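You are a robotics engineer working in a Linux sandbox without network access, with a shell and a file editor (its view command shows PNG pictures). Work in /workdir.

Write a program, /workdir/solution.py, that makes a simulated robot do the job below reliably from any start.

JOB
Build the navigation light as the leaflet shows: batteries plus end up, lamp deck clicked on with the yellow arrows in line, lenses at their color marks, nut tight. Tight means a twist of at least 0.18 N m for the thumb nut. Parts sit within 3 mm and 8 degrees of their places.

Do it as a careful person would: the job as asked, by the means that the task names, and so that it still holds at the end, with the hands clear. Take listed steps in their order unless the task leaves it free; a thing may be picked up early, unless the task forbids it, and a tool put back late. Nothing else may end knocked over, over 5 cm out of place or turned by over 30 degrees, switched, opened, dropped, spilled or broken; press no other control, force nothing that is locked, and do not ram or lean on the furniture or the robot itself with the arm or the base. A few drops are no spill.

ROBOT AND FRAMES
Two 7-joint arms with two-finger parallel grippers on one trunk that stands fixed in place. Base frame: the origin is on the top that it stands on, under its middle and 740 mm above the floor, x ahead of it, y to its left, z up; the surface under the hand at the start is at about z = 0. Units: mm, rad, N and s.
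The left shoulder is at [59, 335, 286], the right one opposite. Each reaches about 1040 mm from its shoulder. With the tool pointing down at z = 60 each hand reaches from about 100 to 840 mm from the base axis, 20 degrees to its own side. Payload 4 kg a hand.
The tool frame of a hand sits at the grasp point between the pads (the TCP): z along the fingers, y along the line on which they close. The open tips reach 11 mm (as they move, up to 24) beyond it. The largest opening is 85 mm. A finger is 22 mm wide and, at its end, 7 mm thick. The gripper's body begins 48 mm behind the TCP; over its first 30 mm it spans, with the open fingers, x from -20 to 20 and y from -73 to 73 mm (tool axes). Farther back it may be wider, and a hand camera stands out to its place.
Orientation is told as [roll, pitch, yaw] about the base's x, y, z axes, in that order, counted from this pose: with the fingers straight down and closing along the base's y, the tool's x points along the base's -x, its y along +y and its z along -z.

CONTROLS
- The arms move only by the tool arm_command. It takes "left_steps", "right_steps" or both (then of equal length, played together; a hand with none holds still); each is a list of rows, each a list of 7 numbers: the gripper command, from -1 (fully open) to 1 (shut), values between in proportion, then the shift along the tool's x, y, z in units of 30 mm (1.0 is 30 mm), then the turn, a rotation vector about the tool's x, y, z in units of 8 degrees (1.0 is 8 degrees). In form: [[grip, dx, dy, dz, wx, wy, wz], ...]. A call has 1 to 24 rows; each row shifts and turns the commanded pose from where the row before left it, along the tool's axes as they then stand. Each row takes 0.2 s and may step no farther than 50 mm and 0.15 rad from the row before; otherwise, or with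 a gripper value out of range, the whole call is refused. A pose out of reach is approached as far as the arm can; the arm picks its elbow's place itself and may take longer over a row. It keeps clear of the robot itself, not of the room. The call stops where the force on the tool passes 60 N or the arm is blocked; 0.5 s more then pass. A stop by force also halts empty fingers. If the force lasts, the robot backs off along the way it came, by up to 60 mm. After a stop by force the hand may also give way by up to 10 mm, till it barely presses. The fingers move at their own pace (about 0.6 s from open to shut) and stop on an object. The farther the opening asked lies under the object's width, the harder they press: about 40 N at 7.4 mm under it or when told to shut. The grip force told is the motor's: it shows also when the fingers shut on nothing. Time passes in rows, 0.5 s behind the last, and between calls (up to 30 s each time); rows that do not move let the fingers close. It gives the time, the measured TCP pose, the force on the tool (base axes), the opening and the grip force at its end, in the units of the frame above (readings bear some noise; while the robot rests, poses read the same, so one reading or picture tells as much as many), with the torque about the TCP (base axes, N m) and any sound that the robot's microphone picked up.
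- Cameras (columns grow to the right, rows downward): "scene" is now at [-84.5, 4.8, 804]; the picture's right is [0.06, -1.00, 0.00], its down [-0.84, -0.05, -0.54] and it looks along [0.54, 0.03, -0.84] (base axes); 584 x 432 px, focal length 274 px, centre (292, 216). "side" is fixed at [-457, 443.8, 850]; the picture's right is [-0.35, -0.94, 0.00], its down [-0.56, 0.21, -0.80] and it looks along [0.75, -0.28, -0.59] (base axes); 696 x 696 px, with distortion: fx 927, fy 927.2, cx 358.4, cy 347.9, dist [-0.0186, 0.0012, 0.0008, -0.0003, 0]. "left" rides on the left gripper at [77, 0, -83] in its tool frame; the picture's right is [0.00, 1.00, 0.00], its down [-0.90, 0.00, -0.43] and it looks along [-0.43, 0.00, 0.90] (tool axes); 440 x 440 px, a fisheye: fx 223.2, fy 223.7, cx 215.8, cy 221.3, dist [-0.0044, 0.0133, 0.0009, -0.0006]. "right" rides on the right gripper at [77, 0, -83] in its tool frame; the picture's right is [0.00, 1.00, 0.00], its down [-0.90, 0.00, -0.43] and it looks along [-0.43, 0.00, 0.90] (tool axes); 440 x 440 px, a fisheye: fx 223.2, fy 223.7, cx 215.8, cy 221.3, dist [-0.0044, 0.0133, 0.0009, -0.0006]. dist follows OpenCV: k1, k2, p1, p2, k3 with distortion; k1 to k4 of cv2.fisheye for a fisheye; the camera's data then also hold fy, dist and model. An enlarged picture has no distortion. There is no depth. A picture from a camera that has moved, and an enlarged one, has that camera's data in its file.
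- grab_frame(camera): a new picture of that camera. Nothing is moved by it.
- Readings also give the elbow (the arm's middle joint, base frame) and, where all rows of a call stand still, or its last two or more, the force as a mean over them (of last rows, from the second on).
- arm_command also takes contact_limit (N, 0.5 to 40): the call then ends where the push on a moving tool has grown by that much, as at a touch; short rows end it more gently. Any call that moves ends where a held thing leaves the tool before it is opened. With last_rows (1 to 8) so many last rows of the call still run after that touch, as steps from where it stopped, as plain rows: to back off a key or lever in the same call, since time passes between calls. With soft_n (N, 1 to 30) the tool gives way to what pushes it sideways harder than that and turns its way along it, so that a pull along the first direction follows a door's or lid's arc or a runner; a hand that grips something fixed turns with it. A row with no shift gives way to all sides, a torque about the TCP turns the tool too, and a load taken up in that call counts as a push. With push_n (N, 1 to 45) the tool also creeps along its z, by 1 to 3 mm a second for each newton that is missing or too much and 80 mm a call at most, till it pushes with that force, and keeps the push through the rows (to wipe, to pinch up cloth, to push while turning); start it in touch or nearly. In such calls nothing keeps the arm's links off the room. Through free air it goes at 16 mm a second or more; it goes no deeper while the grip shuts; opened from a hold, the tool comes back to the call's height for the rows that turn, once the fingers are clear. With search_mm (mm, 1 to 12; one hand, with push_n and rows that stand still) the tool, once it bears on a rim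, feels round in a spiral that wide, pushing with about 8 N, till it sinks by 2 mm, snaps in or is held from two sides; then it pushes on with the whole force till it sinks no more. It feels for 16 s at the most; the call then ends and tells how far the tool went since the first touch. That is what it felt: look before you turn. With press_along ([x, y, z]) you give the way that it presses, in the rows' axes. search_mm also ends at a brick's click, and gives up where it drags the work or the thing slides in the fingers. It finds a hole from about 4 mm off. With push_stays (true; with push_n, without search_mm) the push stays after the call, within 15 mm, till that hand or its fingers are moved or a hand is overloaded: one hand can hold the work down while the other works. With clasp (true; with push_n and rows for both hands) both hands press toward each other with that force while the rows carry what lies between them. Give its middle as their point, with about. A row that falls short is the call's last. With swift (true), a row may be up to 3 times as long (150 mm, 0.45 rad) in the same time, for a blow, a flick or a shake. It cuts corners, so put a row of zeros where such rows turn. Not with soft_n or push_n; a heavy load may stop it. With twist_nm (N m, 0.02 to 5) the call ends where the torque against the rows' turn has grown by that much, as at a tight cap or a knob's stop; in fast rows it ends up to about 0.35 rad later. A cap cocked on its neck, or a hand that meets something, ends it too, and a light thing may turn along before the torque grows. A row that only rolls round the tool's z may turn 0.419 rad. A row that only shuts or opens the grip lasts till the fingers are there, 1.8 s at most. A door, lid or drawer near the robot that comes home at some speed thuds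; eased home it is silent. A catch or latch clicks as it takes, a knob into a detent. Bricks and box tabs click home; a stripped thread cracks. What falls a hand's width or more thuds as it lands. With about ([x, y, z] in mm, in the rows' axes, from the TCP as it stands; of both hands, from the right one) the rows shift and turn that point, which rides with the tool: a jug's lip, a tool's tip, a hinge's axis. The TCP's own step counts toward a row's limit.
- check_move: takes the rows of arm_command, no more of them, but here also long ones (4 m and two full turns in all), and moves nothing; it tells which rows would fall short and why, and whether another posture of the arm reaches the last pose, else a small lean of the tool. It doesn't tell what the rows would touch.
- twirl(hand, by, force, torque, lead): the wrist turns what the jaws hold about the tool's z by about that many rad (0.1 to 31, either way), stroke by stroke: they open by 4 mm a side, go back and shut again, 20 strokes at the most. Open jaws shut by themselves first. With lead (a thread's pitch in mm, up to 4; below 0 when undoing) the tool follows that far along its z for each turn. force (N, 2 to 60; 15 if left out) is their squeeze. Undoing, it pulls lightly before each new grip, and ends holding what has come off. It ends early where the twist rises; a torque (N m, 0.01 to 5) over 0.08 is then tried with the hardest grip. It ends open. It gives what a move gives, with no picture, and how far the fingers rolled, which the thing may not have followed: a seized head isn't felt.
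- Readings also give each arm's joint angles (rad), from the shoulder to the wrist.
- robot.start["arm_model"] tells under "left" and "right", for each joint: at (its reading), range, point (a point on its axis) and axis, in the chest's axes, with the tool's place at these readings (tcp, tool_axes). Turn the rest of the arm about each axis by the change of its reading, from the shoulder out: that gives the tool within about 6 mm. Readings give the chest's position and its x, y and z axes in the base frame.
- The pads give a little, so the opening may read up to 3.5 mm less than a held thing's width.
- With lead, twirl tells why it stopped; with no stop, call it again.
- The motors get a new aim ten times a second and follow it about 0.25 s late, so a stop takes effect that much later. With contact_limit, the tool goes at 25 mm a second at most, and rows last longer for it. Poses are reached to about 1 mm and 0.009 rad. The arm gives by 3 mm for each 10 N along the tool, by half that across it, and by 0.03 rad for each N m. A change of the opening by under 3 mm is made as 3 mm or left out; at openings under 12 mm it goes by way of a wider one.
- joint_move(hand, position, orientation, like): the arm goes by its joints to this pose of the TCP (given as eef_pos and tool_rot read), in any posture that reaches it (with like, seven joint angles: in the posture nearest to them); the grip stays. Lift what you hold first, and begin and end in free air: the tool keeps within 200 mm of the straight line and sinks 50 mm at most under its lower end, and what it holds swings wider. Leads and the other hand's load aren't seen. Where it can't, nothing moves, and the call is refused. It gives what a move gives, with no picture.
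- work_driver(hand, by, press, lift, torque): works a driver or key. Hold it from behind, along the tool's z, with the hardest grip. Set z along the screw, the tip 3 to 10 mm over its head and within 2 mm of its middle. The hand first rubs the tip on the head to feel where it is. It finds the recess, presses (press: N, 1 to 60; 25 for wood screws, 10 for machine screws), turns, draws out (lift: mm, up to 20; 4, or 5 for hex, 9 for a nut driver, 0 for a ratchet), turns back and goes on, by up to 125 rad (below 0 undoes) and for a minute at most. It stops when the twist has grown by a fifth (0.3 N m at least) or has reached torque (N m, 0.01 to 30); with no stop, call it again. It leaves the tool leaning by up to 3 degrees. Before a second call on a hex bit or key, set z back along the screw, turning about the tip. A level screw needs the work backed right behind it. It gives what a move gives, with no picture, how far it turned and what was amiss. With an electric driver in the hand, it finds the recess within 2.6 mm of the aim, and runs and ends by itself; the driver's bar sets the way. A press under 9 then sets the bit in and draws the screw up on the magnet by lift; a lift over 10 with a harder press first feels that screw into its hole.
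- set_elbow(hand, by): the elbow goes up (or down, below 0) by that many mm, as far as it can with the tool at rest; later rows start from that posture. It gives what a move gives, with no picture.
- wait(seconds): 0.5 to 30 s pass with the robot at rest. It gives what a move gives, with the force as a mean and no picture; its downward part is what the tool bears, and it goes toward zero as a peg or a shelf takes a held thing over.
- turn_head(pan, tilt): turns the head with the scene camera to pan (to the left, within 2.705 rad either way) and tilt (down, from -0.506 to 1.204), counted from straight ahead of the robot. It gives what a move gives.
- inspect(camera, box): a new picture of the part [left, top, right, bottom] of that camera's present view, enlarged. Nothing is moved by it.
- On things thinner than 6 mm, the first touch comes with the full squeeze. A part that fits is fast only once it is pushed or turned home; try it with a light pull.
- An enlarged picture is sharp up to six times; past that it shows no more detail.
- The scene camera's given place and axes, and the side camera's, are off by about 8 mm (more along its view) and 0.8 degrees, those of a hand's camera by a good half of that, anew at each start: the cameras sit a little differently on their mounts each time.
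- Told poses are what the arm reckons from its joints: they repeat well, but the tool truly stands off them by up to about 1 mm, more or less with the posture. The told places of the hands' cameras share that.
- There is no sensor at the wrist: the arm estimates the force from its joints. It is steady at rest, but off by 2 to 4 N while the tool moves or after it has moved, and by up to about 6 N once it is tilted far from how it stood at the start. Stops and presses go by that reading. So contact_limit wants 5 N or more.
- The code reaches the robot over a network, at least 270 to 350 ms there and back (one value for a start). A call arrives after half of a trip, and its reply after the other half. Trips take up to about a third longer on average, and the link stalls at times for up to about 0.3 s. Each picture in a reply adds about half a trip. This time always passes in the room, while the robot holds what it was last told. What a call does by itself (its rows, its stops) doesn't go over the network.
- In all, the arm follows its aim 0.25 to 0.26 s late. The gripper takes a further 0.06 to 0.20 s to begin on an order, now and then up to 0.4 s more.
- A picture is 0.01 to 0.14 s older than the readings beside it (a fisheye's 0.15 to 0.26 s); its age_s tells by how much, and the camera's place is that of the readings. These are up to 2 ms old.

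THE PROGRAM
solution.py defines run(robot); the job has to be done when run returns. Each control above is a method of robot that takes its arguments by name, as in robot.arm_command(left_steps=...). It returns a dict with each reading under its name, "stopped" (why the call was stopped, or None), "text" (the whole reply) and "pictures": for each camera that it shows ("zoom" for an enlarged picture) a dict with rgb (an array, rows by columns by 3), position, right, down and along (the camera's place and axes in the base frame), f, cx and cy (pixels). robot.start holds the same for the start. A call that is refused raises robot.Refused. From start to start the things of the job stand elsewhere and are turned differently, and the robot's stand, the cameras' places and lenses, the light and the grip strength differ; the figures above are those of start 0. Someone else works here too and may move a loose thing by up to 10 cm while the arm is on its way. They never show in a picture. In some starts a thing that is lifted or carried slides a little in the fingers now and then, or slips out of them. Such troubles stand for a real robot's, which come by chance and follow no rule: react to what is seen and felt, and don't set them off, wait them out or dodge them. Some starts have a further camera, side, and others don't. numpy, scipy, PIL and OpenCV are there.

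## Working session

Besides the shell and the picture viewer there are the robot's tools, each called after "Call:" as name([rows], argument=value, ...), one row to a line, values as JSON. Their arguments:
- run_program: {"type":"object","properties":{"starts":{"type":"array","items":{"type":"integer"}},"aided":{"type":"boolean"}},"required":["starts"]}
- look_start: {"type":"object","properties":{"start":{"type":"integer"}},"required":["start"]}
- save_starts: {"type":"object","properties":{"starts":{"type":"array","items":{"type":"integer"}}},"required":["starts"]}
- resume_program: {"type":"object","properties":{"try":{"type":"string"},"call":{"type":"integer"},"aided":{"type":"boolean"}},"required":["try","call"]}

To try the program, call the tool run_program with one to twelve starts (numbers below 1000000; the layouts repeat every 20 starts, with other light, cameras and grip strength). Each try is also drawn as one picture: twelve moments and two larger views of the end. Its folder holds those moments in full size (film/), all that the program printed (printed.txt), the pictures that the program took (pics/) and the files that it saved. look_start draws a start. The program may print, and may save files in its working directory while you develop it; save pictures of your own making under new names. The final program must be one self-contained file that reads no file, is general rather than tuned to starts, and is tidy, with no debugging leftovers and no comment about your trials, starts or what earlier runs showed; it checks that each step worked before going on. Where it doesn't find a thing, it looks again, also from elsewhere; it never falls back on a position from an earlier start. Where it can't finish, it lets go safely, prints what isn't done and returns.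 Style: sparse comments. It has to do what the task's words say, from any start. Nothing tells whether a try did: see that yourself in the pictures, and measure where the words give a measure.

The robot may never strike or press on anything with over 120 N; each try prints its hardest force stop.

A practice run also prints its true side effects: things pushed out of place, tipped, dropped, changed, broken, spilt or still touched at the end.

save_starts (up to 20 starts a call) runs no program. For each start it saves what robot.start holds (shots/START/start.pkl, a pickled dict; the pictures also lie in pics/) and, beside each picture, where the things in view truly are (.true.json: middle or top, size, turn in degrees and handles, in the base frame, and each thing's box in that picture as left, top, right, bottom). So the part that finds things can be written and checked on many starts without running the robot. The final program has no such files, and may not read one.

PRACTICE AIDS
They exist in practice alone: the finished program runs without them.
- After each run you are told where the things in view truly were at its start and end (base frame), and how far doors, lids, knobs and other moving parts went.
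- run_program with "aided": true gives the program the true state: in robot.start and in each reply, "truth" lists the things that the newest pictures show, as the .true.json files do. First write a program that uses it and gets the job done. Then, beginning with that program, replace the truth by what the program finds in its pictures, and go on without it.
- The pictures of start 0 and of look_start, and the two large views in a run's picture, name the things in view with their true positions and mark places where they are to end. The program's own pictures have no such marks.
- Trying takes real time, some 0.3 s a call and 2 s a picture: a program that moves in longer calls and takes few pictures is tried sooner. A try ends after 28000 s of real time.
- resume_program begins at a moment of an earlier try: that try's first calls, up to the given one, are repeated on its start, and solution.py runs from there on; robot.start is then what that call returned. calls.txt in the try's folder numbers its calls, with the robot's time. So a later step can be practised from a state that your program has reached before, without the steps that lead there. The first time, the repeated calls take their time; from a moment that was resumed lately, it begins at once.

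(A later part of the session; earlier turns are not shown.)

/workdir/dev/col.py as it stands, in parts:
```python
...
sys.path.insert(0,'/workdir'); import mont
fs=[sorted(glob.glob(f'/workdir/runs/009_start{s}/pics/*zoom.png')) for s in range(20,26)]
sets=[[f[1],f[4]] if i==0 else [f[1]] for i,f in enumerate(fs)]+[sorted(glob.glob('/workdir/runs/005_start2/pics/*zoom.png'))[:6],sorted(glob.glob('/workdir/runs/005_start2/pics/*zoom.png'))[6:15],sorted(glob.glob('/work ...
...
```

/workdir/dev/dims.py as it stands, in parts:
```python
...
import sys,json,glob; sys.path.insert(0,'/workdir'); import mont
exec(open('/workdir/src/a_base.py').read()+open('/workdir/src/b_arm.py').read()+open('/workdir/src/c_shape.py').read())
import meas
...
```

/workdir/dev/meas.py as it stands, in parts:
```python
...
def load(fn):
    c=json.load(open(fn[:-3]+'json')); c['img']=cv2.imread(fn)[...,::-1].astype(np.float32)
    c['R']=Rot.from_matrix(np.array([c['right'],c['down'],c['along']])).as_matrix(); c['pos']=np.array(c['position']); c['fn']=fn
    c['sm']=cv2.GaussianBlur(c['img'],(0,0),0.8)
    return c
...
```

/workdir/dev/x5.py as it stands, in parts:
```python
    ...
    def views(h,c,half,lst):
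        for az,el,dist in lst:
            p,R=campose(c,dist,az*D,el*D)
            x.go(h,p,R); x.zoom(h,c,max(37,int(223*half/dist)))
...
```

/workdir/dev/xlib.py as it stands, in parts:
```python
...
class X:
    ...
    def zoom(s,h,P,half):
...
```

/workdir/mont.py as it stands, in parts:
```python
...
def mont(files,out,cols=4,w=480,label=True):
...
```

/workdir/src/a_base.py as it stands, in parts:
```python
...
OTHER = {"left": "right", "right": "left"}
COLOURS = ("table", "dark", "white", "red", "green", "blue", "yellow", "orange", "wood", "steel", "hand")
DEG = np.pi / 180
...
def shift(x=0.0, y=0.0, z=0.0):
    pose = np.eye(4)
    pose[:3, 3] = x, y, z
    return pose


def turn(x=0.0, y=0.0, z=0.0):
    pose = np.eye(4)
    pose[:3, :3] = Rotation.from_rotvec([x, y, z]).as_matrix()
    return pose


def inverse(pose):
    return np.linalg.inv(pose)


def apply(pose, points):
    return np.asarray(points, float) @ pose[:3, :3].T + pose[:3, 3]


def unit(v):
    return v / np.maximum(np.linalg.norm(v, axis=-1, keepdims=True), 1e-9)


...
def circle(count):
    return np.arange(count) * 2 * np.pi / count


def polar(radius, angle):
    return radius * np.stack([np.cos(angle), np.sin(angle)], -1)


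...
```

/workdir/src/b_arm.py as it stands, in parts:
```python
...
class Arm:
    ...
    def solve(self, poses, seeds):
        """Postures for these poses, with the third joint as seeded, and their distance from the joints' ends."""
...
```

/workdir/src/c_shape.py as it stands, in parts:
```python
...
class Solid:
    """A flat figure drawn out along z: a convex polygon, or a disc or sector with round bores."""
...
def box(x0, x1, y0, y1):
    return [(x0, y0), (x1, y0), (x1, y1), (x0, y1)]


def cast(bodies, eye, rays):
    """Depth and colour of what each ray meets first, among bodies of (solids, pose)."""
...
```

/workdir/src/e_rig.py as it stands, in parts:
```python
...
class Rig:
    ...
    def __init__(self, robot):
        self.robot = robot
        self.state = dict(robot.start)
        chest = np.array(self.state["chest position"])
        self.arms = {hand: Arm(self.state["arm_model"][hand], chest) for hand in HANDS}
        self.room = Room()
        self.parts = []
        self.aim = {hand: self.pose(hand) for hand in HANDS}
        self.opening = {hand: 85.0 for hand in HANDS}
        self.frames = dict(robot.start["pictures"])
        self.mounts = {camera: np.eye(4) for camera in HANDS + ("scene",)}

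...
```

View /workdir/m.png

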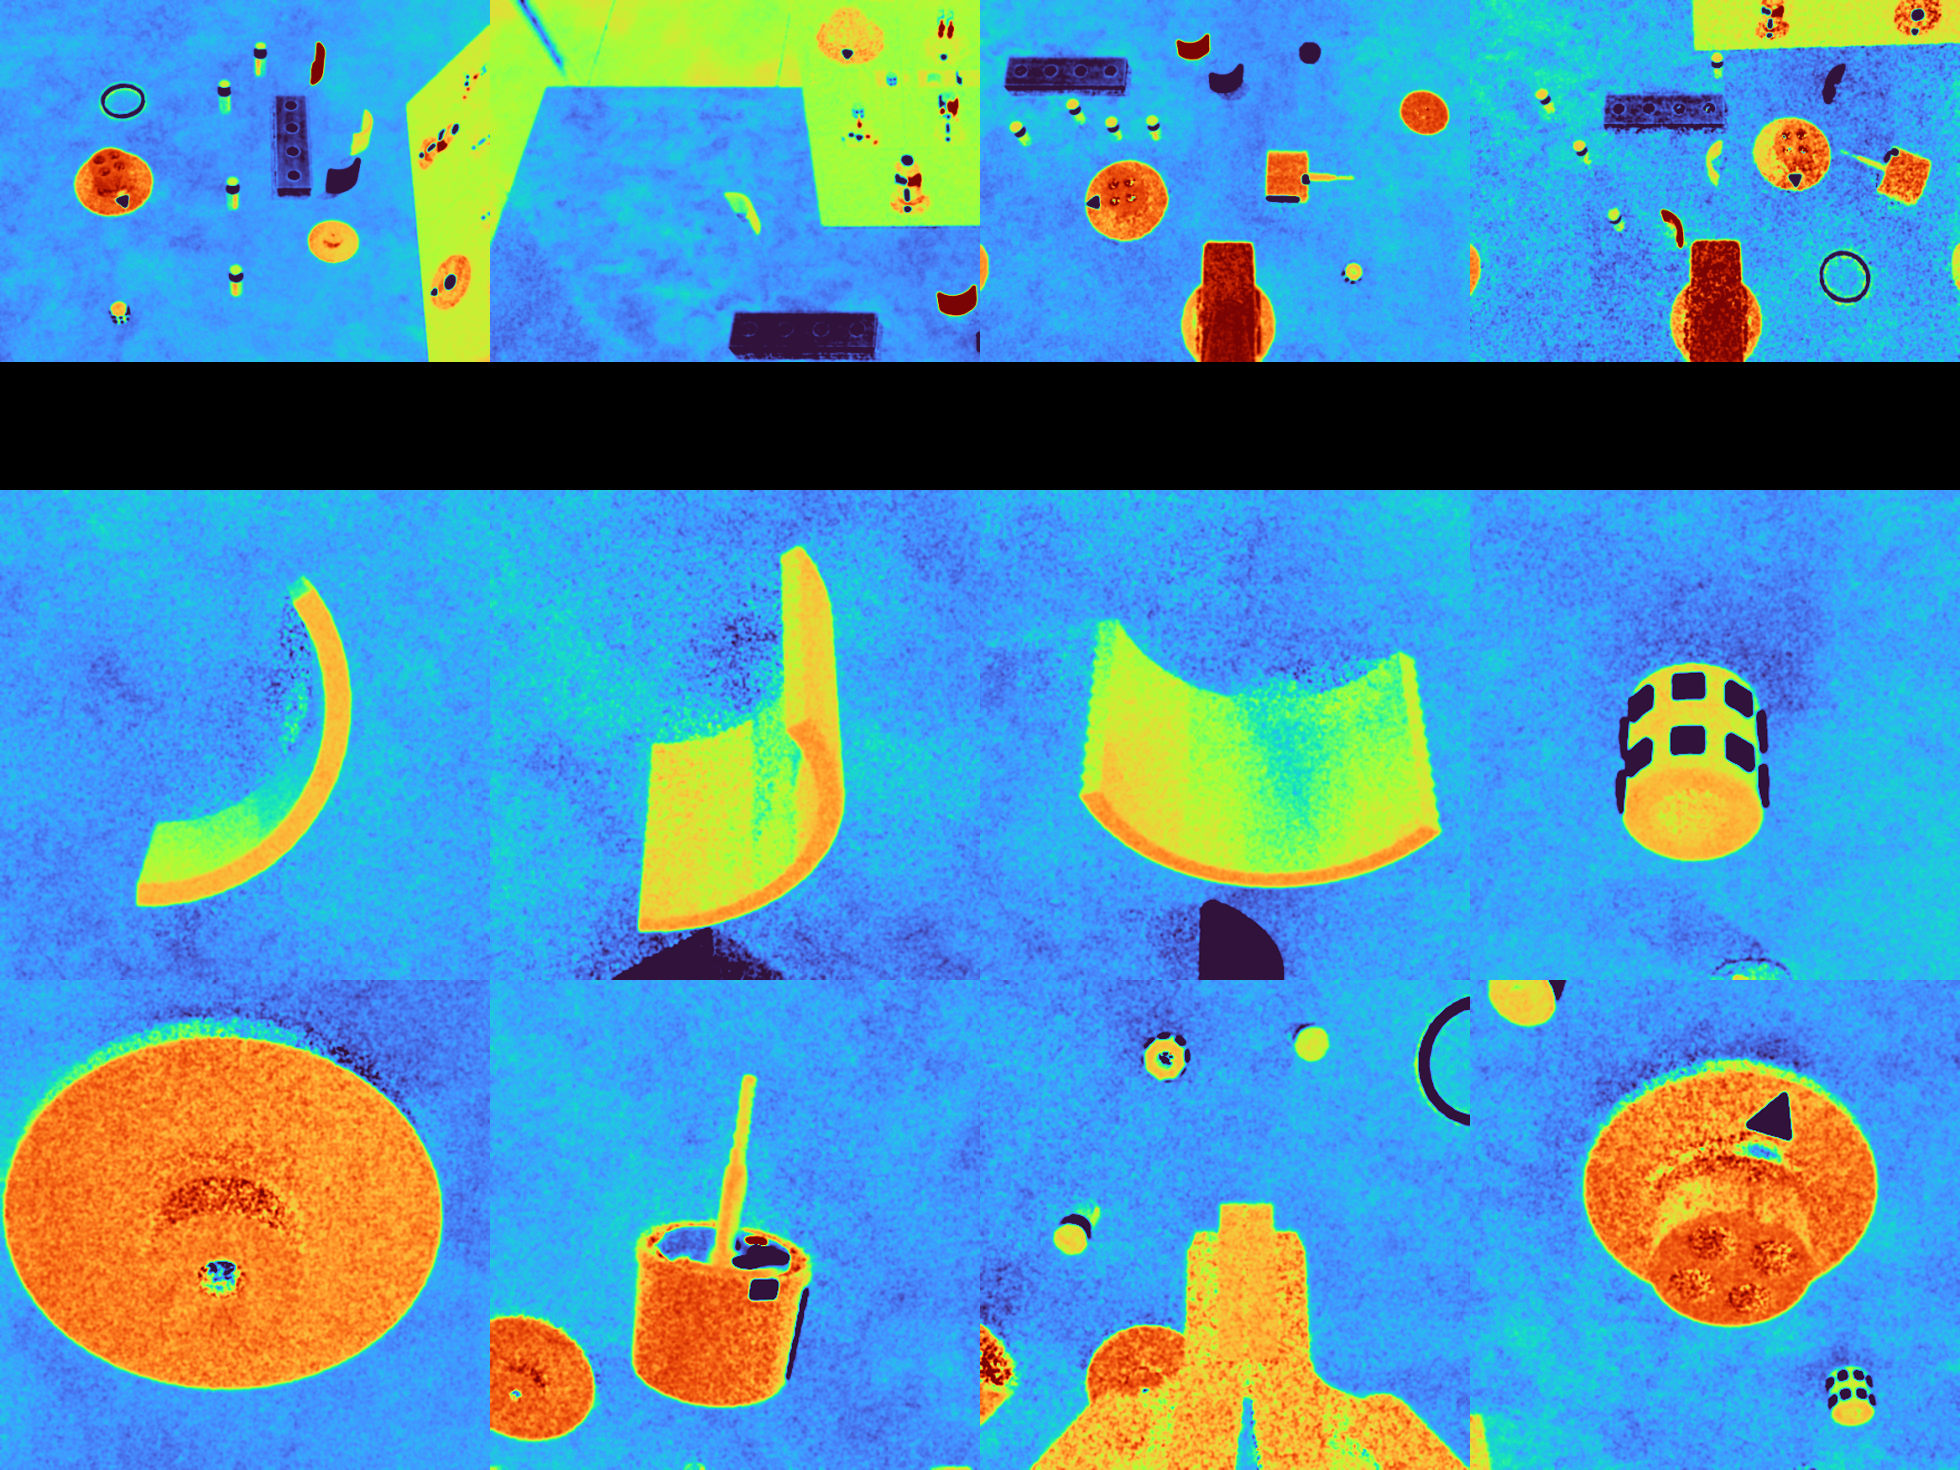

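```bash
cd /workdir && cat >> src/c_shape.py <<'E'


def ring(radius, levels, count, size, span=0.0):
    angles = np.linspace(-span, span, count) if span else circle(count)
    return [(*polar(radius, angle), z, size) for z in levels for angle in angles]


class Shape:
    """A kind of part, with z along its axis. Its rests are the poses in which it stays on the table."""

    def __init__(self, name, solids, balls, key, area, rests, turns=1, count=1):
        self.name, self.solids, self.key, self.area, self.turns, self.count = name, solids, key, area, turns, count
        self.balls = np.array(balls, float)
        self.hull = np.vstack([np.insert(solid.loop[:, :2], 2, z, axis=1) for solid in solids for z in (solid.low, solid.high)])
        self.centre = (self.hull.min(0) + self.hull.max(0)) / 2
        self.size = np.linalg.norm(self.hull - self.centre, axis=1).max()
        self.rests = [self.resting(turn(y=pitch * DEG)) for pitch in rests]

    def resting(self, pose):
        """The pose moved so that the part's middle is over the origin and the part is on the table."""
        return shift(*-apply(pose, self.centre)[:2], -apply(pose, self.hull)[:, 2].min()) @ pose


def lens_shape(colour, span):
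    return Shape(colour + " lens", [Solid(colour, 0, 35.8, 27.6, 24.45, span=span)], ring(26, (6, 18, 30), 5, 7, span - 0.15),
                 colour, (70, 2600), (0, 90, -90), turns=24)


HOLES = polar(13.8, circle(4) + np.pi / 4)
BASE = Shape("base", [Solid("dark", 0, 10, 49.7), Solid("dark", 10, 19, 30.5),
                      Solid("dark", 19, 44, 25, holes=[(*hole, 7.7) for hole in HOLES]),
                      Solid("yellow", 10, 10.6, corners=[(33.9, -7.2), (47.2, 0), (33.9, 7.2)])],
             ring(40, [3], 12, 12) + ring(15, [33], 6, 13), "dark", (4000, 15000), [0], turns=36)
BATTERY = Shape("battery", [Solid("blue", 0, 33.1, 7), Solid("yellow", 33.1, 47.5, 7), Solid("steel", 47.5, 48.5, 6.9),
                            Solid("steel", 49.1, 50, 2.5)],
                ring(0, (6, 19, 31, 44), 1, 8), "cell", (70, 1100), (0, 90, 180), count=4)
SEAL = Shape("seal ring", [Solid("orange", 0, 8, 30.45, 25.6)], ring(28, [4], 16, 6), "orange", (250, 2400), [0])
DECK = Shape("lamp deck", [Solid("dark", 0, 41.7, 30.4, 26.3), Solid("dark", 41.7, 48, 31.5, 28.4),
                           Solid("dark", 42, 42.9, 28), Solid("steel", 48.7, 49.6, 22.2),
                           Solid("steel", 49.6, 78, 4.5), Solid("steel", 78, 104, 3),
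                           Solid("yellow", 49.6, 49.8, corners=[(9, -7.2), (22.4, 0), (9, 7.2)]),
                           Solid("red", 49.6, 49.8, 4.2, at=polar(16, 0.982)),
                           Solid("green", 49.6, 49.8, 4.2, at=polar(16, -0.982))],
             ring(20, (11, 37), 8, 14) + ring(0, (58, 71, 84, 97), 1, 7), "grey", (1500, 6500), (0, 88.5), turns=24)
LAMP = Shape("lamp ring", [Solid("led", 0, 19.1, 8.2, 5.2), Solid("white", 19.1, 20, 8.05, 5.2)],
             ring(0, [10], 1, 13), "led", (90, 750), (0, 90))
LENSES = [lens_shape("white", 64.1 * DEG), lens_shape("green", 52.6 * DEG), lens_shape("red", 52.6 * DEG)]
LID = Shape("lid", [Solid("dark", 1.5, 6.5, 32), Solid("dark", 6.5, 16.5, 10.5, 3.3), Solid("dark", 0, 0.9, 24)],
            ring(23, [4], 8, 11) + ring(0, [8], 1, 13), "dark", (1500, 4600), (0, 180))
NUT = Shape("thumb nut", [Solid("yellow", 4.5, 15.3, 12.7, 3.3), Solid("yellow", 0, 4.5, 7, 3.3)],
            ring(0, [8], 1, 15), "yellow", (200, 1000), (0, 180, 90))
BLOCK = Shape("cell block", [Solid("wood", 0, 18, corners=box(-80, 80, -22, 22), holes=[(x, 0, 7.5) for x in (-57, -19, 19, 57)])],
              [(x, y, 7, 15) for x in np.linspace(-69, 69, 7) for y in (-11, 11)], "wood", (2500, 12000), [0], turns=24)
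LEAFLET = [Solid("white", -210, 210, corners=[(0, 0), (-135, 265), (-193, 0)])]
SHAPES = [BLOCK, BASE, DECK, LID, SEAL, *LENSES, BATTERY, NUT, LAMP]
E
python3 - <<'E'
s=open('/workdir/src/a_base.py').read()
s=s.replace('''COLOURS = ("table", "dark", "white", "red", "green", "blue", "yellow", "orange", "wood", "steel", "hand")''','''COLOURS = ("table", "dark", "white", "red", "green", "blue", "yellow", "orange", "wood", "steel", "led", "hand", "grey", "cell")''')
open('/workdir/src/a_base.py','w').write(s)
E
cat > src/d_vision.py <<'E'


# ---------------------------------------------------------------- seeing

ON_TABLE = np.array([30, 30, 0.02, 1e-4, 1e-4, 0.5])


def camera_pose(frame):
    pose = shift(*frame["position"])
    pose[:3, :3] = Rotation.from_matrix(np.array([frame["right"], frame["down"], frame["along"]]).T).as_matrix()
    return pose


def ramp(value, start, end):
    return np.clip((value - start) / (end - start), 0, 1)


def chroma(rgb):
    """Red and blue against green, and their blend that is the same in sun and shade."""
    logs = np.log(cv2.GaussianBlur(rgb.astype(np.float32), (0, 0), 0.9) + 3)
    red, blue = logs[..., 0] - logs[..., 1], logs[..., 2] - logs[..., 1]
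    return red, blue, 0.5 * red + 0.85 * blue


def table_tint(rgb):
    """The chroma of the green table top, which shows the camera's colour cast."""
    red, blue, blend = chroma(rgb)
    lit = (rgb[..., 1] > 45) & (rgb[..., 1] < 235)
    counts, bins = np.histogram(blend[lit], 60, (-0.3, 0.06))
    counts = np.convolve(counts, np.hanning(9), "same")
    peaks = np.flatnonzero((counts >= np.roll(counts, 1)) & (counts >= np.roll(counts, -1)) & (counts >= 0.3 * counts.max()))
    table = lit & (np.abs(blend - bins[peaks[0]]) < 0.025)
    return np.median(red[table]), np.median(blue[table])


class View:
    """A pinhole picture, with the share that each colour has in each pixel."""

    def __init__(self, frame, mount, tint, bodies=()):
        self.told, self.mount, self.bodies = camera_pose(frame), mount, list(bodies)
        self.f, self.middle = frame["f"], np.array([frame["cx"], frame["cy"]]) - 0.5
        self.rgb = frame["rgb"]  # dbg
        r, g, b = np.moveaxis(cv2.GaussianBlur(frame["rgb"].astype(np.float32), (0, 0), 0.8), 2, 0)
        self.size = np.array(g.shape[::-1])
        self.features = np.dstack([(r + 2 * g + b) / 4, 1.5 * (r - g), 1.5 * (b - g)])
        red, blue, _ = chroma(frame["rgb"])
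        red, blue = red - tint[0], blue - tint[1]
        blend, hue, depth = 0.5 * red + 0.85 * blue, np.arctan2(blue, red) / DEG, np.hypot(red, blue)

        def band(low, high, least):
            return ramp(hue, low - 3, low + 3) * ramp(hue, high + 3, high - 3) * ramp(depth, 0.75 * least, 1.25 * least)

        share = {"red": band(-18, 16, 0.4), "orange": band(-50, -20, 0.58), "yellow": band(-105, -55, 0.3),
                 "green": band(-172, -132, 0.3), "blue": band(122, 168, 0.22),
                 "wood": band(-56, -24, 0.25) * ramp(depth, 0.75, 0.55)}
        pale = 1 - np.clip(sum(share.values()), 0, 1)
        grey = pale * np.maximum(ramp(blend, 0.035, 0.07), ramp(g, 22, 14)) * ramp(depth, 0.4, 0.3)
        table = pale * (1 - grey) * ramp(blend, -0.14, -0.08) * ramp(depth, 0.35, 0.25)
        around = [cv2.blur(image, (91, 91)) for image in (table * g + 0.02 * np.median(g), table + 0.02)]
        light = g * around[1] / np.maximum(around[0], 1e-3)
        share.update(table=table, grey=grey, steel=grey, hand=grey, dark=grey * ramp(light, 1.5, 1.1),
                     white=grey * ramp(light, 0.5, 0.85))
        share["led"] = np.minimum(1.5 * (1 - table) * ramp(light, 0.4, 0.7) * (pale + share["yellow"]), 1)
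        share["cell"] = share["blue"] + share["yellow"]
        self.share = np.array([share[colour] for colour in COLOURS], np.float32)

    @property
    def pose(self):
        return self.told @ self.mount

    def project(self, points):
        local = apply(inverse(self.pose), points)
        return self.f * local[..., :2] / np.maximum(local[..., 2:], 1) + self.middle

    def rays(self, pixels):
        return unit(np.insert((pixels - self.middle) / self.f, 2, 1, axis=-1) @ self.pose[:3, :3].T)

    def ground(self, pixel, height):
        ray = self.rays(np.array(pixel, float))
        return self.pose[:3, 3] + ray * (height - self.pose[2, 3]) / min(ray[2], -0.05)

    def scale(self, point):
        """Pixels per mm at this point."""
        return self.f / max(apply(inverse(self.pose), point)[2], 1)

    def shows(self, pixels, margin=1):
        return np.all((pixels >= margin) & (pixels < self.size - 1 - margin), axis=-1)

    def colour(self, colours, pixels):
        u, v = np.moveaxis(np.clip(np.rint(pixels), 0, self.size - 1).astype(int), -1, 0)
        return self.share[colours, v, u]

    def cover(self, shape, pose, others=()):
        """A grid of pixels over a part, with the colour that it gives each (0 beside it, -1 where it is hidden)."""
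        hull = self.project(apply(pose, shape.hull))
        stride = max(np.sqrt(np.prod(np.ptp(hull, axis=0))) / 28, 1)
        low, high = np.maximum(hull.min(0) - 4 * stride, -stride), np.minimum(hull.max(0) + 4 * stride, self.size)
        pixels = np.dstack(np.meshgrid(*[np.arange(a, max(a + 1, b), stride) for a, b in zip(low, high)]))
        eye, rays = self.pose[:3, 3], self.rays(pixels.reshape(-1, 2))
        depth, colours = cast([(shape.solids, pose)], eye, rays)
        limit = np.minimum(depth, np.linalg.norm(apply(pose, shape.centre) - eye))
        colours[cast(self.bodies + list(others), eye, rays)[0] < limit - 0.3] = -1
        return pixels, colours.reshape(pixels.shape[:2])

    def likeness(self, pixels, colours):
        """How well a cover matches the picture: its own colours, and the table's round it."""
        colours = np.where(self.shows(pixels), colours, -1)
        inside = colours > 0
        near = [cv2.dilate(inside.astype(np.uint8), np.ones((size, size), np.uint8)) > 0 for size in (1, 7)]
        halo = near[1] & ~near[0] & (colours == 0)
        if inside.sum() < 25 or halo.sum() < 10:
            return 0.0, 0.0
        weights = np.bincount(colours[inside])[colours[inside]] ** -0.5
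        return np.average(self.colour(colours[inside], pixels[inside]), weights=weights), self.colour(0, pixels[halo]).mean()

    def edges(self, solids, pose, others, reach):
        """Model edge points, their normals in the picture, and how far and how clearly an edge is seen beside each."""
        eye = self.pose[:3, 3]
        rows = np.vstack([solid.edges(apply(inverse(pose), eye)) for solid in solids])
        points = apply(pose, rows[:, :3])
        pixels = self.project(points)
        along = self.project(points + 0.1 * rows[:, 3:] @ pose[:3, :3].T) - pixels
        normals = unit(along)[:, ::-1] * (1, -1)
        scale = self.scale(points.mean(0))
        probes = self.rays(pixels + np.array([0, -2.0, 2.0])[:, None, None] * normals).reshape(-1, 3)
        own, own_colour = cast([(solids, pose)], eye, probes)
        rest, rest_colour = cast(self.bodies + list(others), eye, probes)
        distance = np.linalg.norm(points - eye, axis=1)
        seen = self.shows(pixels, 3) & (own.reshape(3, -1)[0] > distance - 0.5) & (rest.reshape(3, -1).min(0) > distance - 1)
        _, before, after = np.where(own < rest, own_colour, rest_colour).reshape(3, -1)[:, seen, None]
        points, pixels, normals = points[seen], pixels[seen], normals[seen]
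        length = np.minimum(np.linalg.norm(along[seen], axis=1) / (0.07 * scale), 1)
        if len(points) == 0:
            return points, normals, length, length, length
        reach = np.clip(reach * scale, 1.5, 45)
        steps = np.arange(-int(2 * reach) - 2, int(2 * reach) + 3) / 2
        path = pixels[:, None] + steps[:, None] * normals[:, None]
        profile = sum(cv2.remap(self.features, (path + side * normals[:, None, ::-1] * (1, -1)).astype(np.float32), None,
                                cv2.INTER_LINEAR, borderMode=cv2.BORDER_REPLICATE) for side in (-1.5, 0, 1.5)) / 3
        slope = np.linalg.norm(profile[:, 2:] - profile[:, :-2], axis=2)
        path, steps, aside = path[:, 2:-2], steps[2:-2], 2.2 * normals[:, None]
        change = (self.colour(before, path - aside) - self.colour(before, path + aside)
                  + self.colour(after, path + aside) - self.colour(after, path - aside))
        greys = [COLOURS.index(colour) for colour in ("dark", "steel", "hand")]
        plain = (before == after) | (np.isin(before, greys) & np.isin(after, greys))
        inner = 0.5 * np.maximum(self.colour(before, path - aside) * self.colour(after, path + aside), 0.2)
        peak = (slope[:, 1:-1] >= slope[:, :-2]) & (slope[:, 1:-1] >= slope[:, 2:])
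        strength = peak * np.where(plain, inner, 0.1 + 0.9 * ramp(change, 0.1, 0.9)) * slope[:, 1:-1] / (slope[:, 1:-1] + 5)
        row, best = np.arange(len(points)), np.argmax(strength * np.exp(-0.5 * (steps / reach) ** 2), axis=1)
        low, mid, high = (slope[row, best + k] for k in range(3))
        offset = steps[best] + 0.25 * np.clip((low - high) / np.minimum(low - 2 * mid + high, -1e-3), -1, 1)
        return points, normals, offset, strength[row, best] * length, np.where(plain[:, 0], 0.4, 0.8) * length


def twist(vector):
    return shift(*vector[:3]) @ turn(*vector[3:])


def fit(solids, pose, views, spread=ON_TABLE, reach=4.0, others=(), frame=None, mount_spread=None):
    """Moves a part onto its edges in the views; gives the pose and the share of the edges that are found there.

    It may shift and turn along the axes of frame, by about spread. With mount_spread the views' camera is set right too.
    """
    frame = shift(*pose[:3, 3]) if frame is None else frame
    start, mount, moves = inverse(frame) @ pose, views[0].mount, np.zeros(12)
    prior = np.diag(np.r_[spread, np.full(6, 1e-6) if mount_spread is None else mount_spread] ** -2.0)
    quality = 0.0
    for reach in [r for r in (12, 8, 5.5, 4, 2.7, 1.8, 1.2, 0.8, 0.6) if r <= reach]:
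        rows, misses, weights, found, wanted = [], [], [], 0.0, 1e-6
        for view in views:
            points, normals, offsets, strengths, ideal = view.edges(solids, pose, others, reach)
            seen = apply(inverse(view.pose), points)
            pull = np.c_[normals, -(normals * seen[:, :2]).sum(1) / seen[:, 2]]
            on_part = pull @ view.pose[:3, :3].T @ frame[:3, :3]
            arms = apply(inverse(frame), points) - moves[:3]
            rows.append(np.c_[on_part, np.cross(arms, on_part), -pull, -np.cross(seen, pull)])
            misses.append(offsets * seen[:, 2] / view.f)
            blur = 0.25 + 0.6 * seen[:, 2] / view.f
            weights.append(strengths / blur ** 2 / 4)
            found += (strengths * (np.abs(misses[-1]) < 1.3 * blur)).sum()
            wanted += ideal.sum()
        rows, misses, weights = np.vstack(rows), np.concatenate(misses), np.concatenate(weights)
        step, quality = np.zeros(12), found / wanted
        for _ in range(4):
            trust = weights / (1 + ((misses - rows @ step) / (0.3 * reach)) ** 2)
            step = np.linalg.solve(rows.T @ (trust[:, None] * rows) + prior, rows.T @ (trust * misses) - prior @ moves)
        moves += step
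        pose = frame @ twist(moves[:6]) @ start
        if mount_spread is not None:
            for view in views:
                view.mount = mount @ twist(moves[6:])
    return pose, quality


def blobs(view, colour, least, most):
    """Middles of the patches of a colour whose area on the table lies between least and most."""
    mask = cv2.morphologyEx((view.share[COLOURS.index(colour)] > 0.5).astype(np.uint8), cv2.MORPH_CLOSE, np.ones((3, 3)))
    _, _, stats, middles = cv2.connectedComponentsWithStats(cv2.medianBlur(mask, 3))
    return [middle for area, middle in zip(stats[1:, 4], middles[1:])
            if area > 15 and least < area / view.scale(view.ground(middle, 15)) ** 2 < most]


def detect(view, shape, anyhow=False, others=()):
    """Parts of a shape on the table, as (score, pose). With anyhow, also those that do not stand as they should."""
    found = []
    rests = shape.rests if anyhow or shape is DECK else shape.rests[:1]
    keys = [COLOURS.index(colour) for colour in ("blue", "yellow")] if shape is BATTERY else range(1, len(COLOURS))
    for middle in blobs(view, shape.key, *shape.area):
        ray, place = view.rays(middle)[None], view.ground(middle, 15)
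        if np.hypot(*place[:2]) > 1100 or cast(view.bodies, view.pose[:3, 3], ray)[0] < np.linalg.norm(place - view.pose[:3, 3]) - 40:
            continue
        guesses = []
        for rest in rests:
            height = apply(rest, shape.centre)[2]
            for yaw in circle(shape.turns if abs(rest[2, 2]) > 0.9 else 24):
                pose = shift(*view.ground(middle, height)[:2]) @ turn(z=yaw) @ rest
                pixels, colours = view.cover(shape, pose, others)
                if np.isin(colours, keys).any():
                    off = middle - pixels[np.isin(colours, keys)].mean(0)
                    inside, halo = view.likeness(pixels + off, colours)
                    guesses.append((inside * (1 + halo) / 2, shift(*view.ground(middle + off, height) - view.ground(middle, height)) @ pose))
        best = (0, None)
        for likeness, pose in sorted(guesses, key=lambda guess: -guess[0])[:3]:
            if likeness > 0.3 and best[0] < 0.8:
                pose = fit(shape.solids, pose, [view], reach=5.5, others=others, frame=shift(*apply(pose, shape.centre)))[0]
                inside, halo = view.likeness(*view.cover(shape, pose, others))
                best = max(best, (inside * (0.2 + 0.8 * halo), pose), key=lambda guess: guess[0])
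        if best[0] > 0.4:
            found.append(best)
    return found
E
cat > dev/v.py <<'E'
import sys,json,glob,time; sys.path.insert(0,'/workdir'); import mont
for f in ('a_base','b_arm','c_shape','d_vision'): exec(compile(open(f'/workdir/src/{f}.py').read(),f'/workdir/src/{f}.py','exec'))
np.set_printoptions(precision=2,suppress=True,linewidth=170)
def frame(fn):
    c=json.load(open(fn[:-3]+'json')); c['rgb']=cv2.imread(fn)[...,::-1].copy(); return c
def M(m): return shift(*m[:3])@turn(*-np.array(m[3:])/1000)
ML=M([-2.79,-2.8,-2.89,-1.49,6.0,-1.3]); MR=M([2.78,-4.68,-3.86,11.82,-2.03,1.88])
def draw(view,items,s=2,others=()):
    im=cv2.resize(view.rgb[...,::-1].copy(),None,fx=s,fy=s,interpolation=cv2.INTER_CUBIC)
    for solids,pose,txt in items:
        P,nr,off,st,idl=view.edges(solids,pose,others,.8)
        uv=view.project(P)
        for u,o,w in zip(uv,off,st/np.maximum(idl,1e-3)):
            cv2.circle(im,tuple(np.round(((u+.5)*s-.5)*8).astype(int)),10,(255,255,0) if w>.4 and abs(o)<1.5 else (255,0,255),-1,cv2.LINE_AA,3)
        if txt and len(uv): cv2.putText(im,txt,tuple((uv.min(0)*s).astype(int)),0,.6,(0,255,255),2)
    return im
E
cat > dev/t1.py <<'E'
from v import *
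ims=[]
for s in range(20,26):
    fs=sorted(glob.glob(f'/workdir/runs/009_start{s}/pics/*zoom.png')); tr=json.load(open(f'/workdir/runs/009_start{s}/truth.json'))
    tint=table_tint(frame(fs[1])['rgb']); t0=time.time(); out=[]
    for k,f in enumerate(fs):
        v=View(frame(f),np.eye(4),tint); items=[]
        for sh in SHAPES:
            for sc,T in detect(v,sh):
                c=apply(T,sh.centre); t=min(tr,key=lambda t:np.linalg.norm(c[:2]-t['centre'][:2])); d=np.linalg.norm(c[:2]-t['centre'][:2])
                ok=d<25 and t['name'].replace('light ','').replace(' segment','') in sh.name
                out.append((sh.name,ok,round(float(sc),2),'' if ok else t['name'][:6] if d<60 else str(c[:2].astype(int)))); items.append((sh.solids,T,f'{sh.name[:6]} {sc:.2f}'))
        if k==1 or (k==4 and s in(20,22)): ims.append(draw(v,items))
    print(s,np.round(tint,2),round(time.time()-t0,1))
    for sh in SHAPES: print('  ',sh.name,[o[2] for o in out if o[0]==sh.name and o[1]],'BAD',[o[2:] for o in out if o[0]==sh.name and not o[1]] or '')
mont.mont(ims[:4],'/workdir/m.png',2,980)
E
cd dev && python3 t1.py
```

```text
20 [-0.16 -0.04] 3.2
   cell block [0.91, 0.92] BAD 
   base [0.93, 0.93] BAD [(0.5, '[13  8]')]
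   lamp deck [0.88, 0.89] BAD [(0.69, '[ 12 -17]'), (0.66, '[24 20]'), (0.54, 'lid'), (0.57, 'light '), (0.55, 'lid'), (0.58, 'light ')]
   lid [0.88, 0.88] BAD [(0.68, '[  1 -17]'), (0.64, 'lamp d'), (0.58, 'lamp d'), (0.58, '[ 9 29]')]
   seal ring [] BAD [(0.77, 'seal r'), (0.74, 'seal r')]
   white lens [] BAD [(0.53, 'lid'), (0.53, 'lid'), (0.77, '[  48 -280]'), (0.91, 'lens s'), (0.43, 'lid'), (0.9, 'lens s')]
   green lens [0.81, 0.81] BAD 
   red lens [] BAD [(0.73, 'lens s'), (0.67, 'lens s')]
   battery [0.61, 0.6] BAD [(0.72, 'batter'), (0.62, 'batter'), (0.72, 'batter'), (0.79, 'batter')]
   thumb nut [0.8, 0.8] BAD 
   lamp ring [0.67, 0.64, 0.64, 0.67] BAD [(0.46, 'batter'), (0.6, '[ 53 298]'), (0.59, 'batter'), (0.5, 'batter'), (0.52, 'batter'), (0.49, 'batter'), (0.46, 'batter'), (0.54, 'batter')]
21 [-0.19 -0.04] 4.4
   cell block [0.87, 0.87, 0.89, 0.87] BAD 
   base [0.89] BAD [(0.65, '[ 26 -26]')]
   lamp deck [0.9, 0.88] BAD [(0.66, 'lid'), (0.63, '[21 -8]'), (0.67, 'lid'), (0.52, 'light ')]
   lid [0.95, 0.95] BAD [(0.75, 'lamp d'), (0.74, 'lamp d')]
   seal ring [0.73, 0.71, 0.76, 0.76] BAD 
   white lens [0.69, 0.69] BAD [(0.7, '[ 449 -543]'), (0.46, '[ 65 271]'), (0.45, '[ 3 27]')]
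   green lens [0.65, 0.65] BAD 
   red lens [0.65, 0.6, 0.67, 0.66] BAD 
   battery [0.75, 0.59, 0.58, 0.66, 0.68, 0.57, 0.67, 0.65] BAD 
   thumb nut [0.77, 0.79, 0.78, 0.81] BAD 
   lamp ring [0.54, 0.56] BAD [(0.42, '[375 332]'), (0.64, 'batter'), (0.5, 'batter'), (0.57, 'batter'), (0.53, 'batter'), (0.62, 'batter'), (0.6, 'batter'), (0.62, 'batter')]
22 [-0.19 -0.03] 4.5
   cell block [0.9, 0.89, 0.82, 0.86] BAD 
   base [0.87, 0.91, 0.91, 0.91] BAD [(0.62, '[ 22 -32]'), (0.48, '[ 22 -21]')]
   lamp deck [] BAD [(0.63, 'lid'), (0.79, 'lamp d'), (0.63, 'lid'), (0.8, 'lamp d'), (0.42, '[ 817 -483]'), (0.43, '[ 514 -608]'), (0.7, 'lid'), (0.6, 'light '), (0.71, 'lid'), (0.62, 'light ')]
   lid [] BAD [(0.94, 'lid'), (0.6, 'lamp d'), (0.95, 'lid'), (0.6, 'lamp d'), (0.44, '[ 853 -485]'), (0.97, 'lid'), (0.48, 'light '), (0.95, 'lid'), (0.49, 'light ')]
   seal ring [] BAD [(0.79, 'seal r'), (0.78, 'seal r')]
   white lens [0.62, 0.57] BAD [(0.44, 'lamp r'), (0.48, '[ 59 271]'), (0.55, '[-4 22]'), (0.44, '[ 823 -464]'), (0.53, '[ 518 -616]'), (0.49, 'batter')]
   green lens [0.81, 0.81] BAD 
   red lens [0.64, 0.63] BAD 
   battery [0.54, 0.55, 0.73, 0.55, 0.72, 0.57, 0.61, 0.65, 0.53, 0.7] BAD 
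   thumb nut [] BAD [(0.87, 'thumb '), (0.83, 'thumb '), (0.81, 'thumb '), (0.82, 'thumb ')]
   lamp ring [0.54, 0.54, 0.56, 0.62] BAD [(0.48, 'thumb '), (0.55, 'batter'), (0.59, 'batter'), (0.5, 'thumb '), (0.62, 'batter'), (0.6, 'batter'), (0.58, 'batter'), (0.61, 'batter'), (0.48, '[ 4 24]'), (0.56, 'batter'), (0.41, 'thumb '), (0.62, 'batter'), (0.68, 'batter'), (0.87, 'batter'), (0.69, 'batter')]
23 [-0.19 -0.03] 3.2
   cell block [0.82, 0.82, 0.87, 0.84] BAD 
   base [0.94, 0.94] BAD [(0.48, '[18 -2]')]
   lamp deck [0.85, 0.86] BAD [(0.65, 'lid'), (0.68, '[ 33 -25]'), (0.65, 'lid'), (0.77, '[27 20]')]
   lid [0.94, 0.93] BAD [(0.59, 'lamp d'), (0.6, '[ 13 -28]'), (0.64, 'lamp d'), (0.67, '[ 8 25]')]
   seal ring [0.59] BAD 
   white lens [0.9, 0.75] BAD [(0.71, '[ 426 -532]'), (0.43, 'lamp d'), (0.76, '[ 72 294]'), (0.63, '[ 451 -559]')]
   green lens [0.76, 0.59, 0.78] BAD 
   red lens [0.69, 0.67, 0.73, 0.72] BAD 
   battery [0.61, 0.58, 0.54, 0.63] BAD 
   thumb nut [0.8, 0.8, 0.81, 0.82] BAD 
   lamp ring [0.65, 0.6] BAD [(0.72, '[ 425 -532]'), (0.6, 'batter'), (0.51, 'batter'), (0.6, 'batter'), (0.58, 'batter'), (0.58, 'batter'), (0.52, 'batter'), (0.53, 'batter'), (0.59, 'batter'), (0.4, 'lid'), (0.67, 'lens s'), (0.42, 'lid')]
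24 [-0.18 -0.01] 4.4
   cell block [0.91, 0.9, 0.92, 0.89] BAD 
   base [0.88, 0.94, 0.95, 0.92] BAD [(0.51, '[10  1]')]
   lamp deck [0.67, 0.67] BAD [(0.61, 'lid'), (0.82, '[ 15 -20]'), (0.62, 'lid'), (0.55, 'light '), (0.8, '[13 25]'), (0.7, 'lid'), (0.52, 'light '), (0.54, 'light ')]
   lid [0.94] BAD [(0.7, 'lamp d'), (0.57, '[  3 -23]'), (0.91, 'lid'), (0.67, 'lamp d'), (0.56, '[ 4 29]'), (0.95, 'lid')]
   seal ring [0.77, 0.76] BAD 
   white lens [0.88, 0.86] BAD [(0.6, '[ 441 -502]'), (0.69, '[ 400 -701]'), (0.43, '[ 49 301]'), (0.83, '[  38 -288]'), (0.62, 'lamp r'), (0.58, '[ 493 -562]'), (0.45, 'batter')]
   green lens [0.6, 0.77] BAD 
   red lens [0.65, 0.66] BAD [(0.58, 'lens s')]
   battery [0.64, 0.6, 0.54, 0.62, 0.69, 0.64] BAD 
   thumb nut [0.76, 0.73, 0.78, 0.79] BAD 
   lamp ring [0.59, 0.63] BAD [(0.53, '[ 432 -503]'), (0.57, 'batter'), (0.56, 'batter'), (0.51, 'batter'), (0.6, '[ 51 291]'), (0.55, '[  46 -289]'), (0.54, 'batter'), (0.56, 'batter'), (0.52, 'batter'), (0.62, 'batter'), (0.62, 'batter'), (0.59, 'batter')]
25 [-0.17 -0.03] 3.4
   cell block [0.85, 0.86] BAD 
   base [0.94, 0.94] BAD [(0.48, '[19  0]'), (0.42, '[584  10]')]
   lamp deck [0.74, 0.74] BAD [(0.58, 'lid'), (0.74, '[ 33 -22]'), (0.75, '[32 22]')]
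   lid [0.94] BAD [(0.67, 'lamp d'), (0.64, '[ 12 -25]'), (0.69, 'lamp d'), (0.7, '[ 9 23]')]
   seal ring [0.77, 0.78] BAD 
   white lens [0.82] BAD [(0.64, '[ 382 -668]'), (0.75, '[ 61 289]'), (0.8, '[  66 -290]'), (0.71, '[395  22]'), (0.62, 'batter'), (0.62, 'batter')]
   green lens [0.74, 0.74, 0.77, 0.74] BAD 
   red lens [0.55, 0.55] BAD 
   battery [0.49, 0.61, 0.62, 0.57] BAD 
   thumb nut [] BAD 
   lamp ring [0.56, 0.6] BAD [(0.52, 'batter'), (0.58, 'batter'), (0.55, 'batter'), (0.43, 'batter'), (0.41, '[ 60 289]'), (0.56, '[  64 -289]'), (0.69, '[396  23]'), (0.56, 'batter'), (0.52, 'batter'), (0.47, 'batter'), (0.55, 'batter'), (0.79, 'batter'), (0.71, 'batter')]
```

View /workdir/m.png

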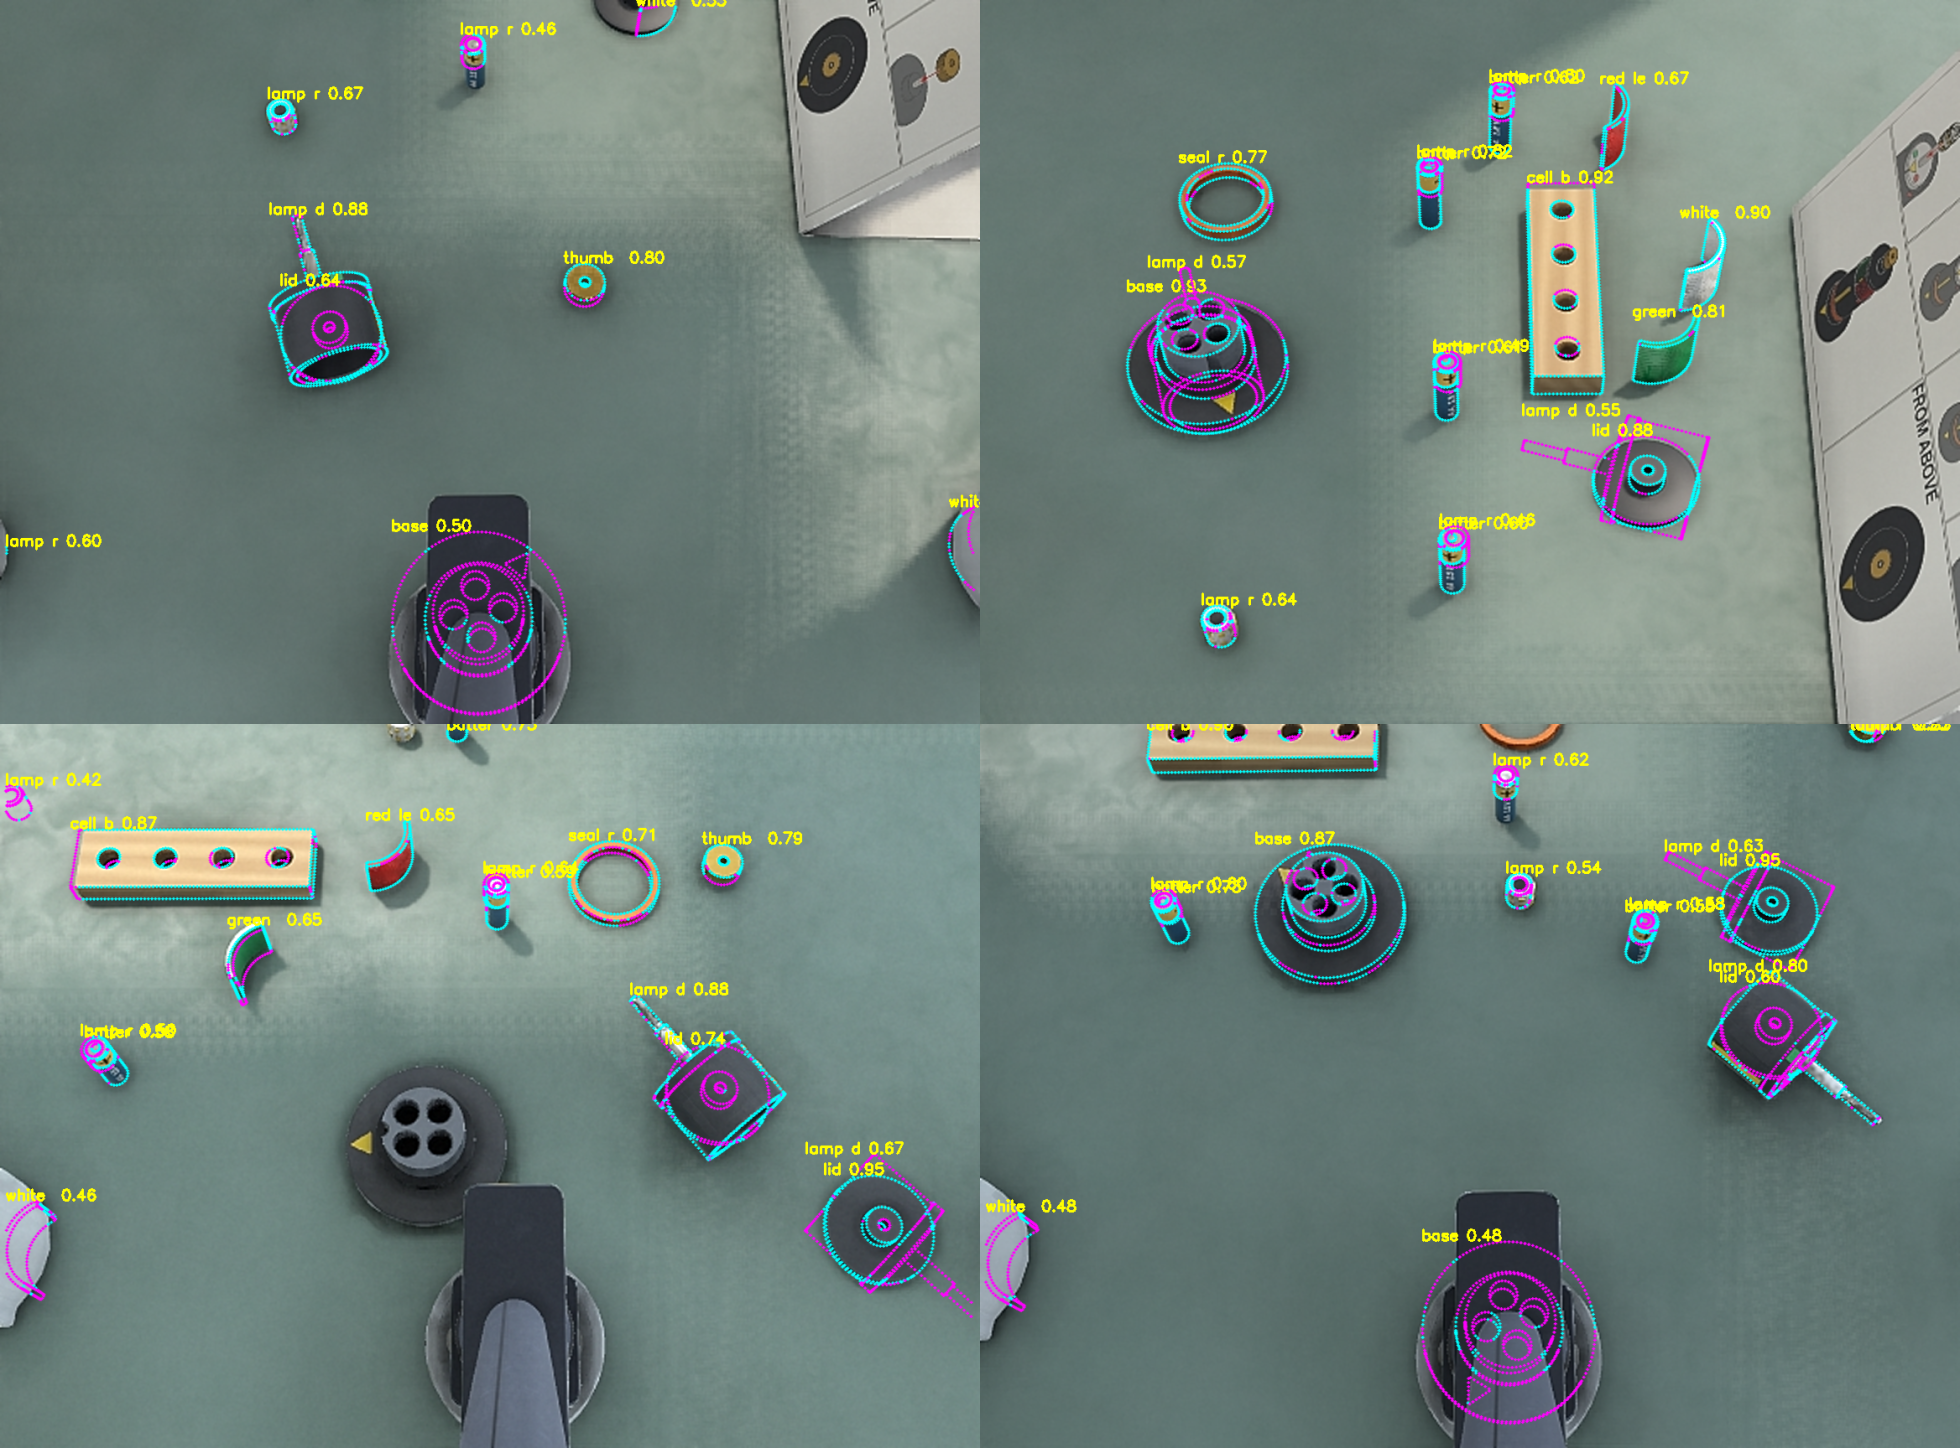

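```bash
cd /workdir/dev && cat > t2.py <<'E'
from v import *
ims=[]
for s in range(20,26):
    f=glob.glob(f'/workdir/runs/009_start{s}/pics/00[1-9]_scene.png')[0]; tr=json.load(open(f'/workdir/runs/009_start{s}/truth.json'))
    fr=frame(f); ims.append(fr['rgb'][...,::-1])
for s in (22,23,24):
    tr=json.load(open(f'/workdir/runs/009_start{s}/truth.json'))
    t=[t for t in tr if 'leaflet' in t['name']][0]; T=shift(*t['centre'][:2])@turn(z=(t['yaw']-90)*DEG)@shift(96.5)
    f=sorted(glob.glob(f'/workdir/runs/009_start{s}/pics/00[1-9]_scene.png'))[0]; v=View(frame(f),np.eye(4),(-.18,-.03))
    y,u=np.meshgrid(np.arange(-292,292.),np.arange(352,-80,-1.))
    P=np.dstack([-.453*u,y,.892*u]); uv=v.project(apply(T,P)).astype('f4')
    im=cv2.remap(v.rgb[...,::-1].copy(),uv,None,cv2.INTER_CUBIC)
    for k in range(-250,300,50): cv2.line(im,(292+k,0),(292+k,431),(0,255,255) if k else (0,0,255))
    for k in range(0,350,50): cv2.line(im,(0,352-k),(583,352-k),(0,255,255))
    ims.append(im)
mont.mont(ims,'/workdir/m.png',3,584)
E
python3 t2.py
```

```text
(no output)
```

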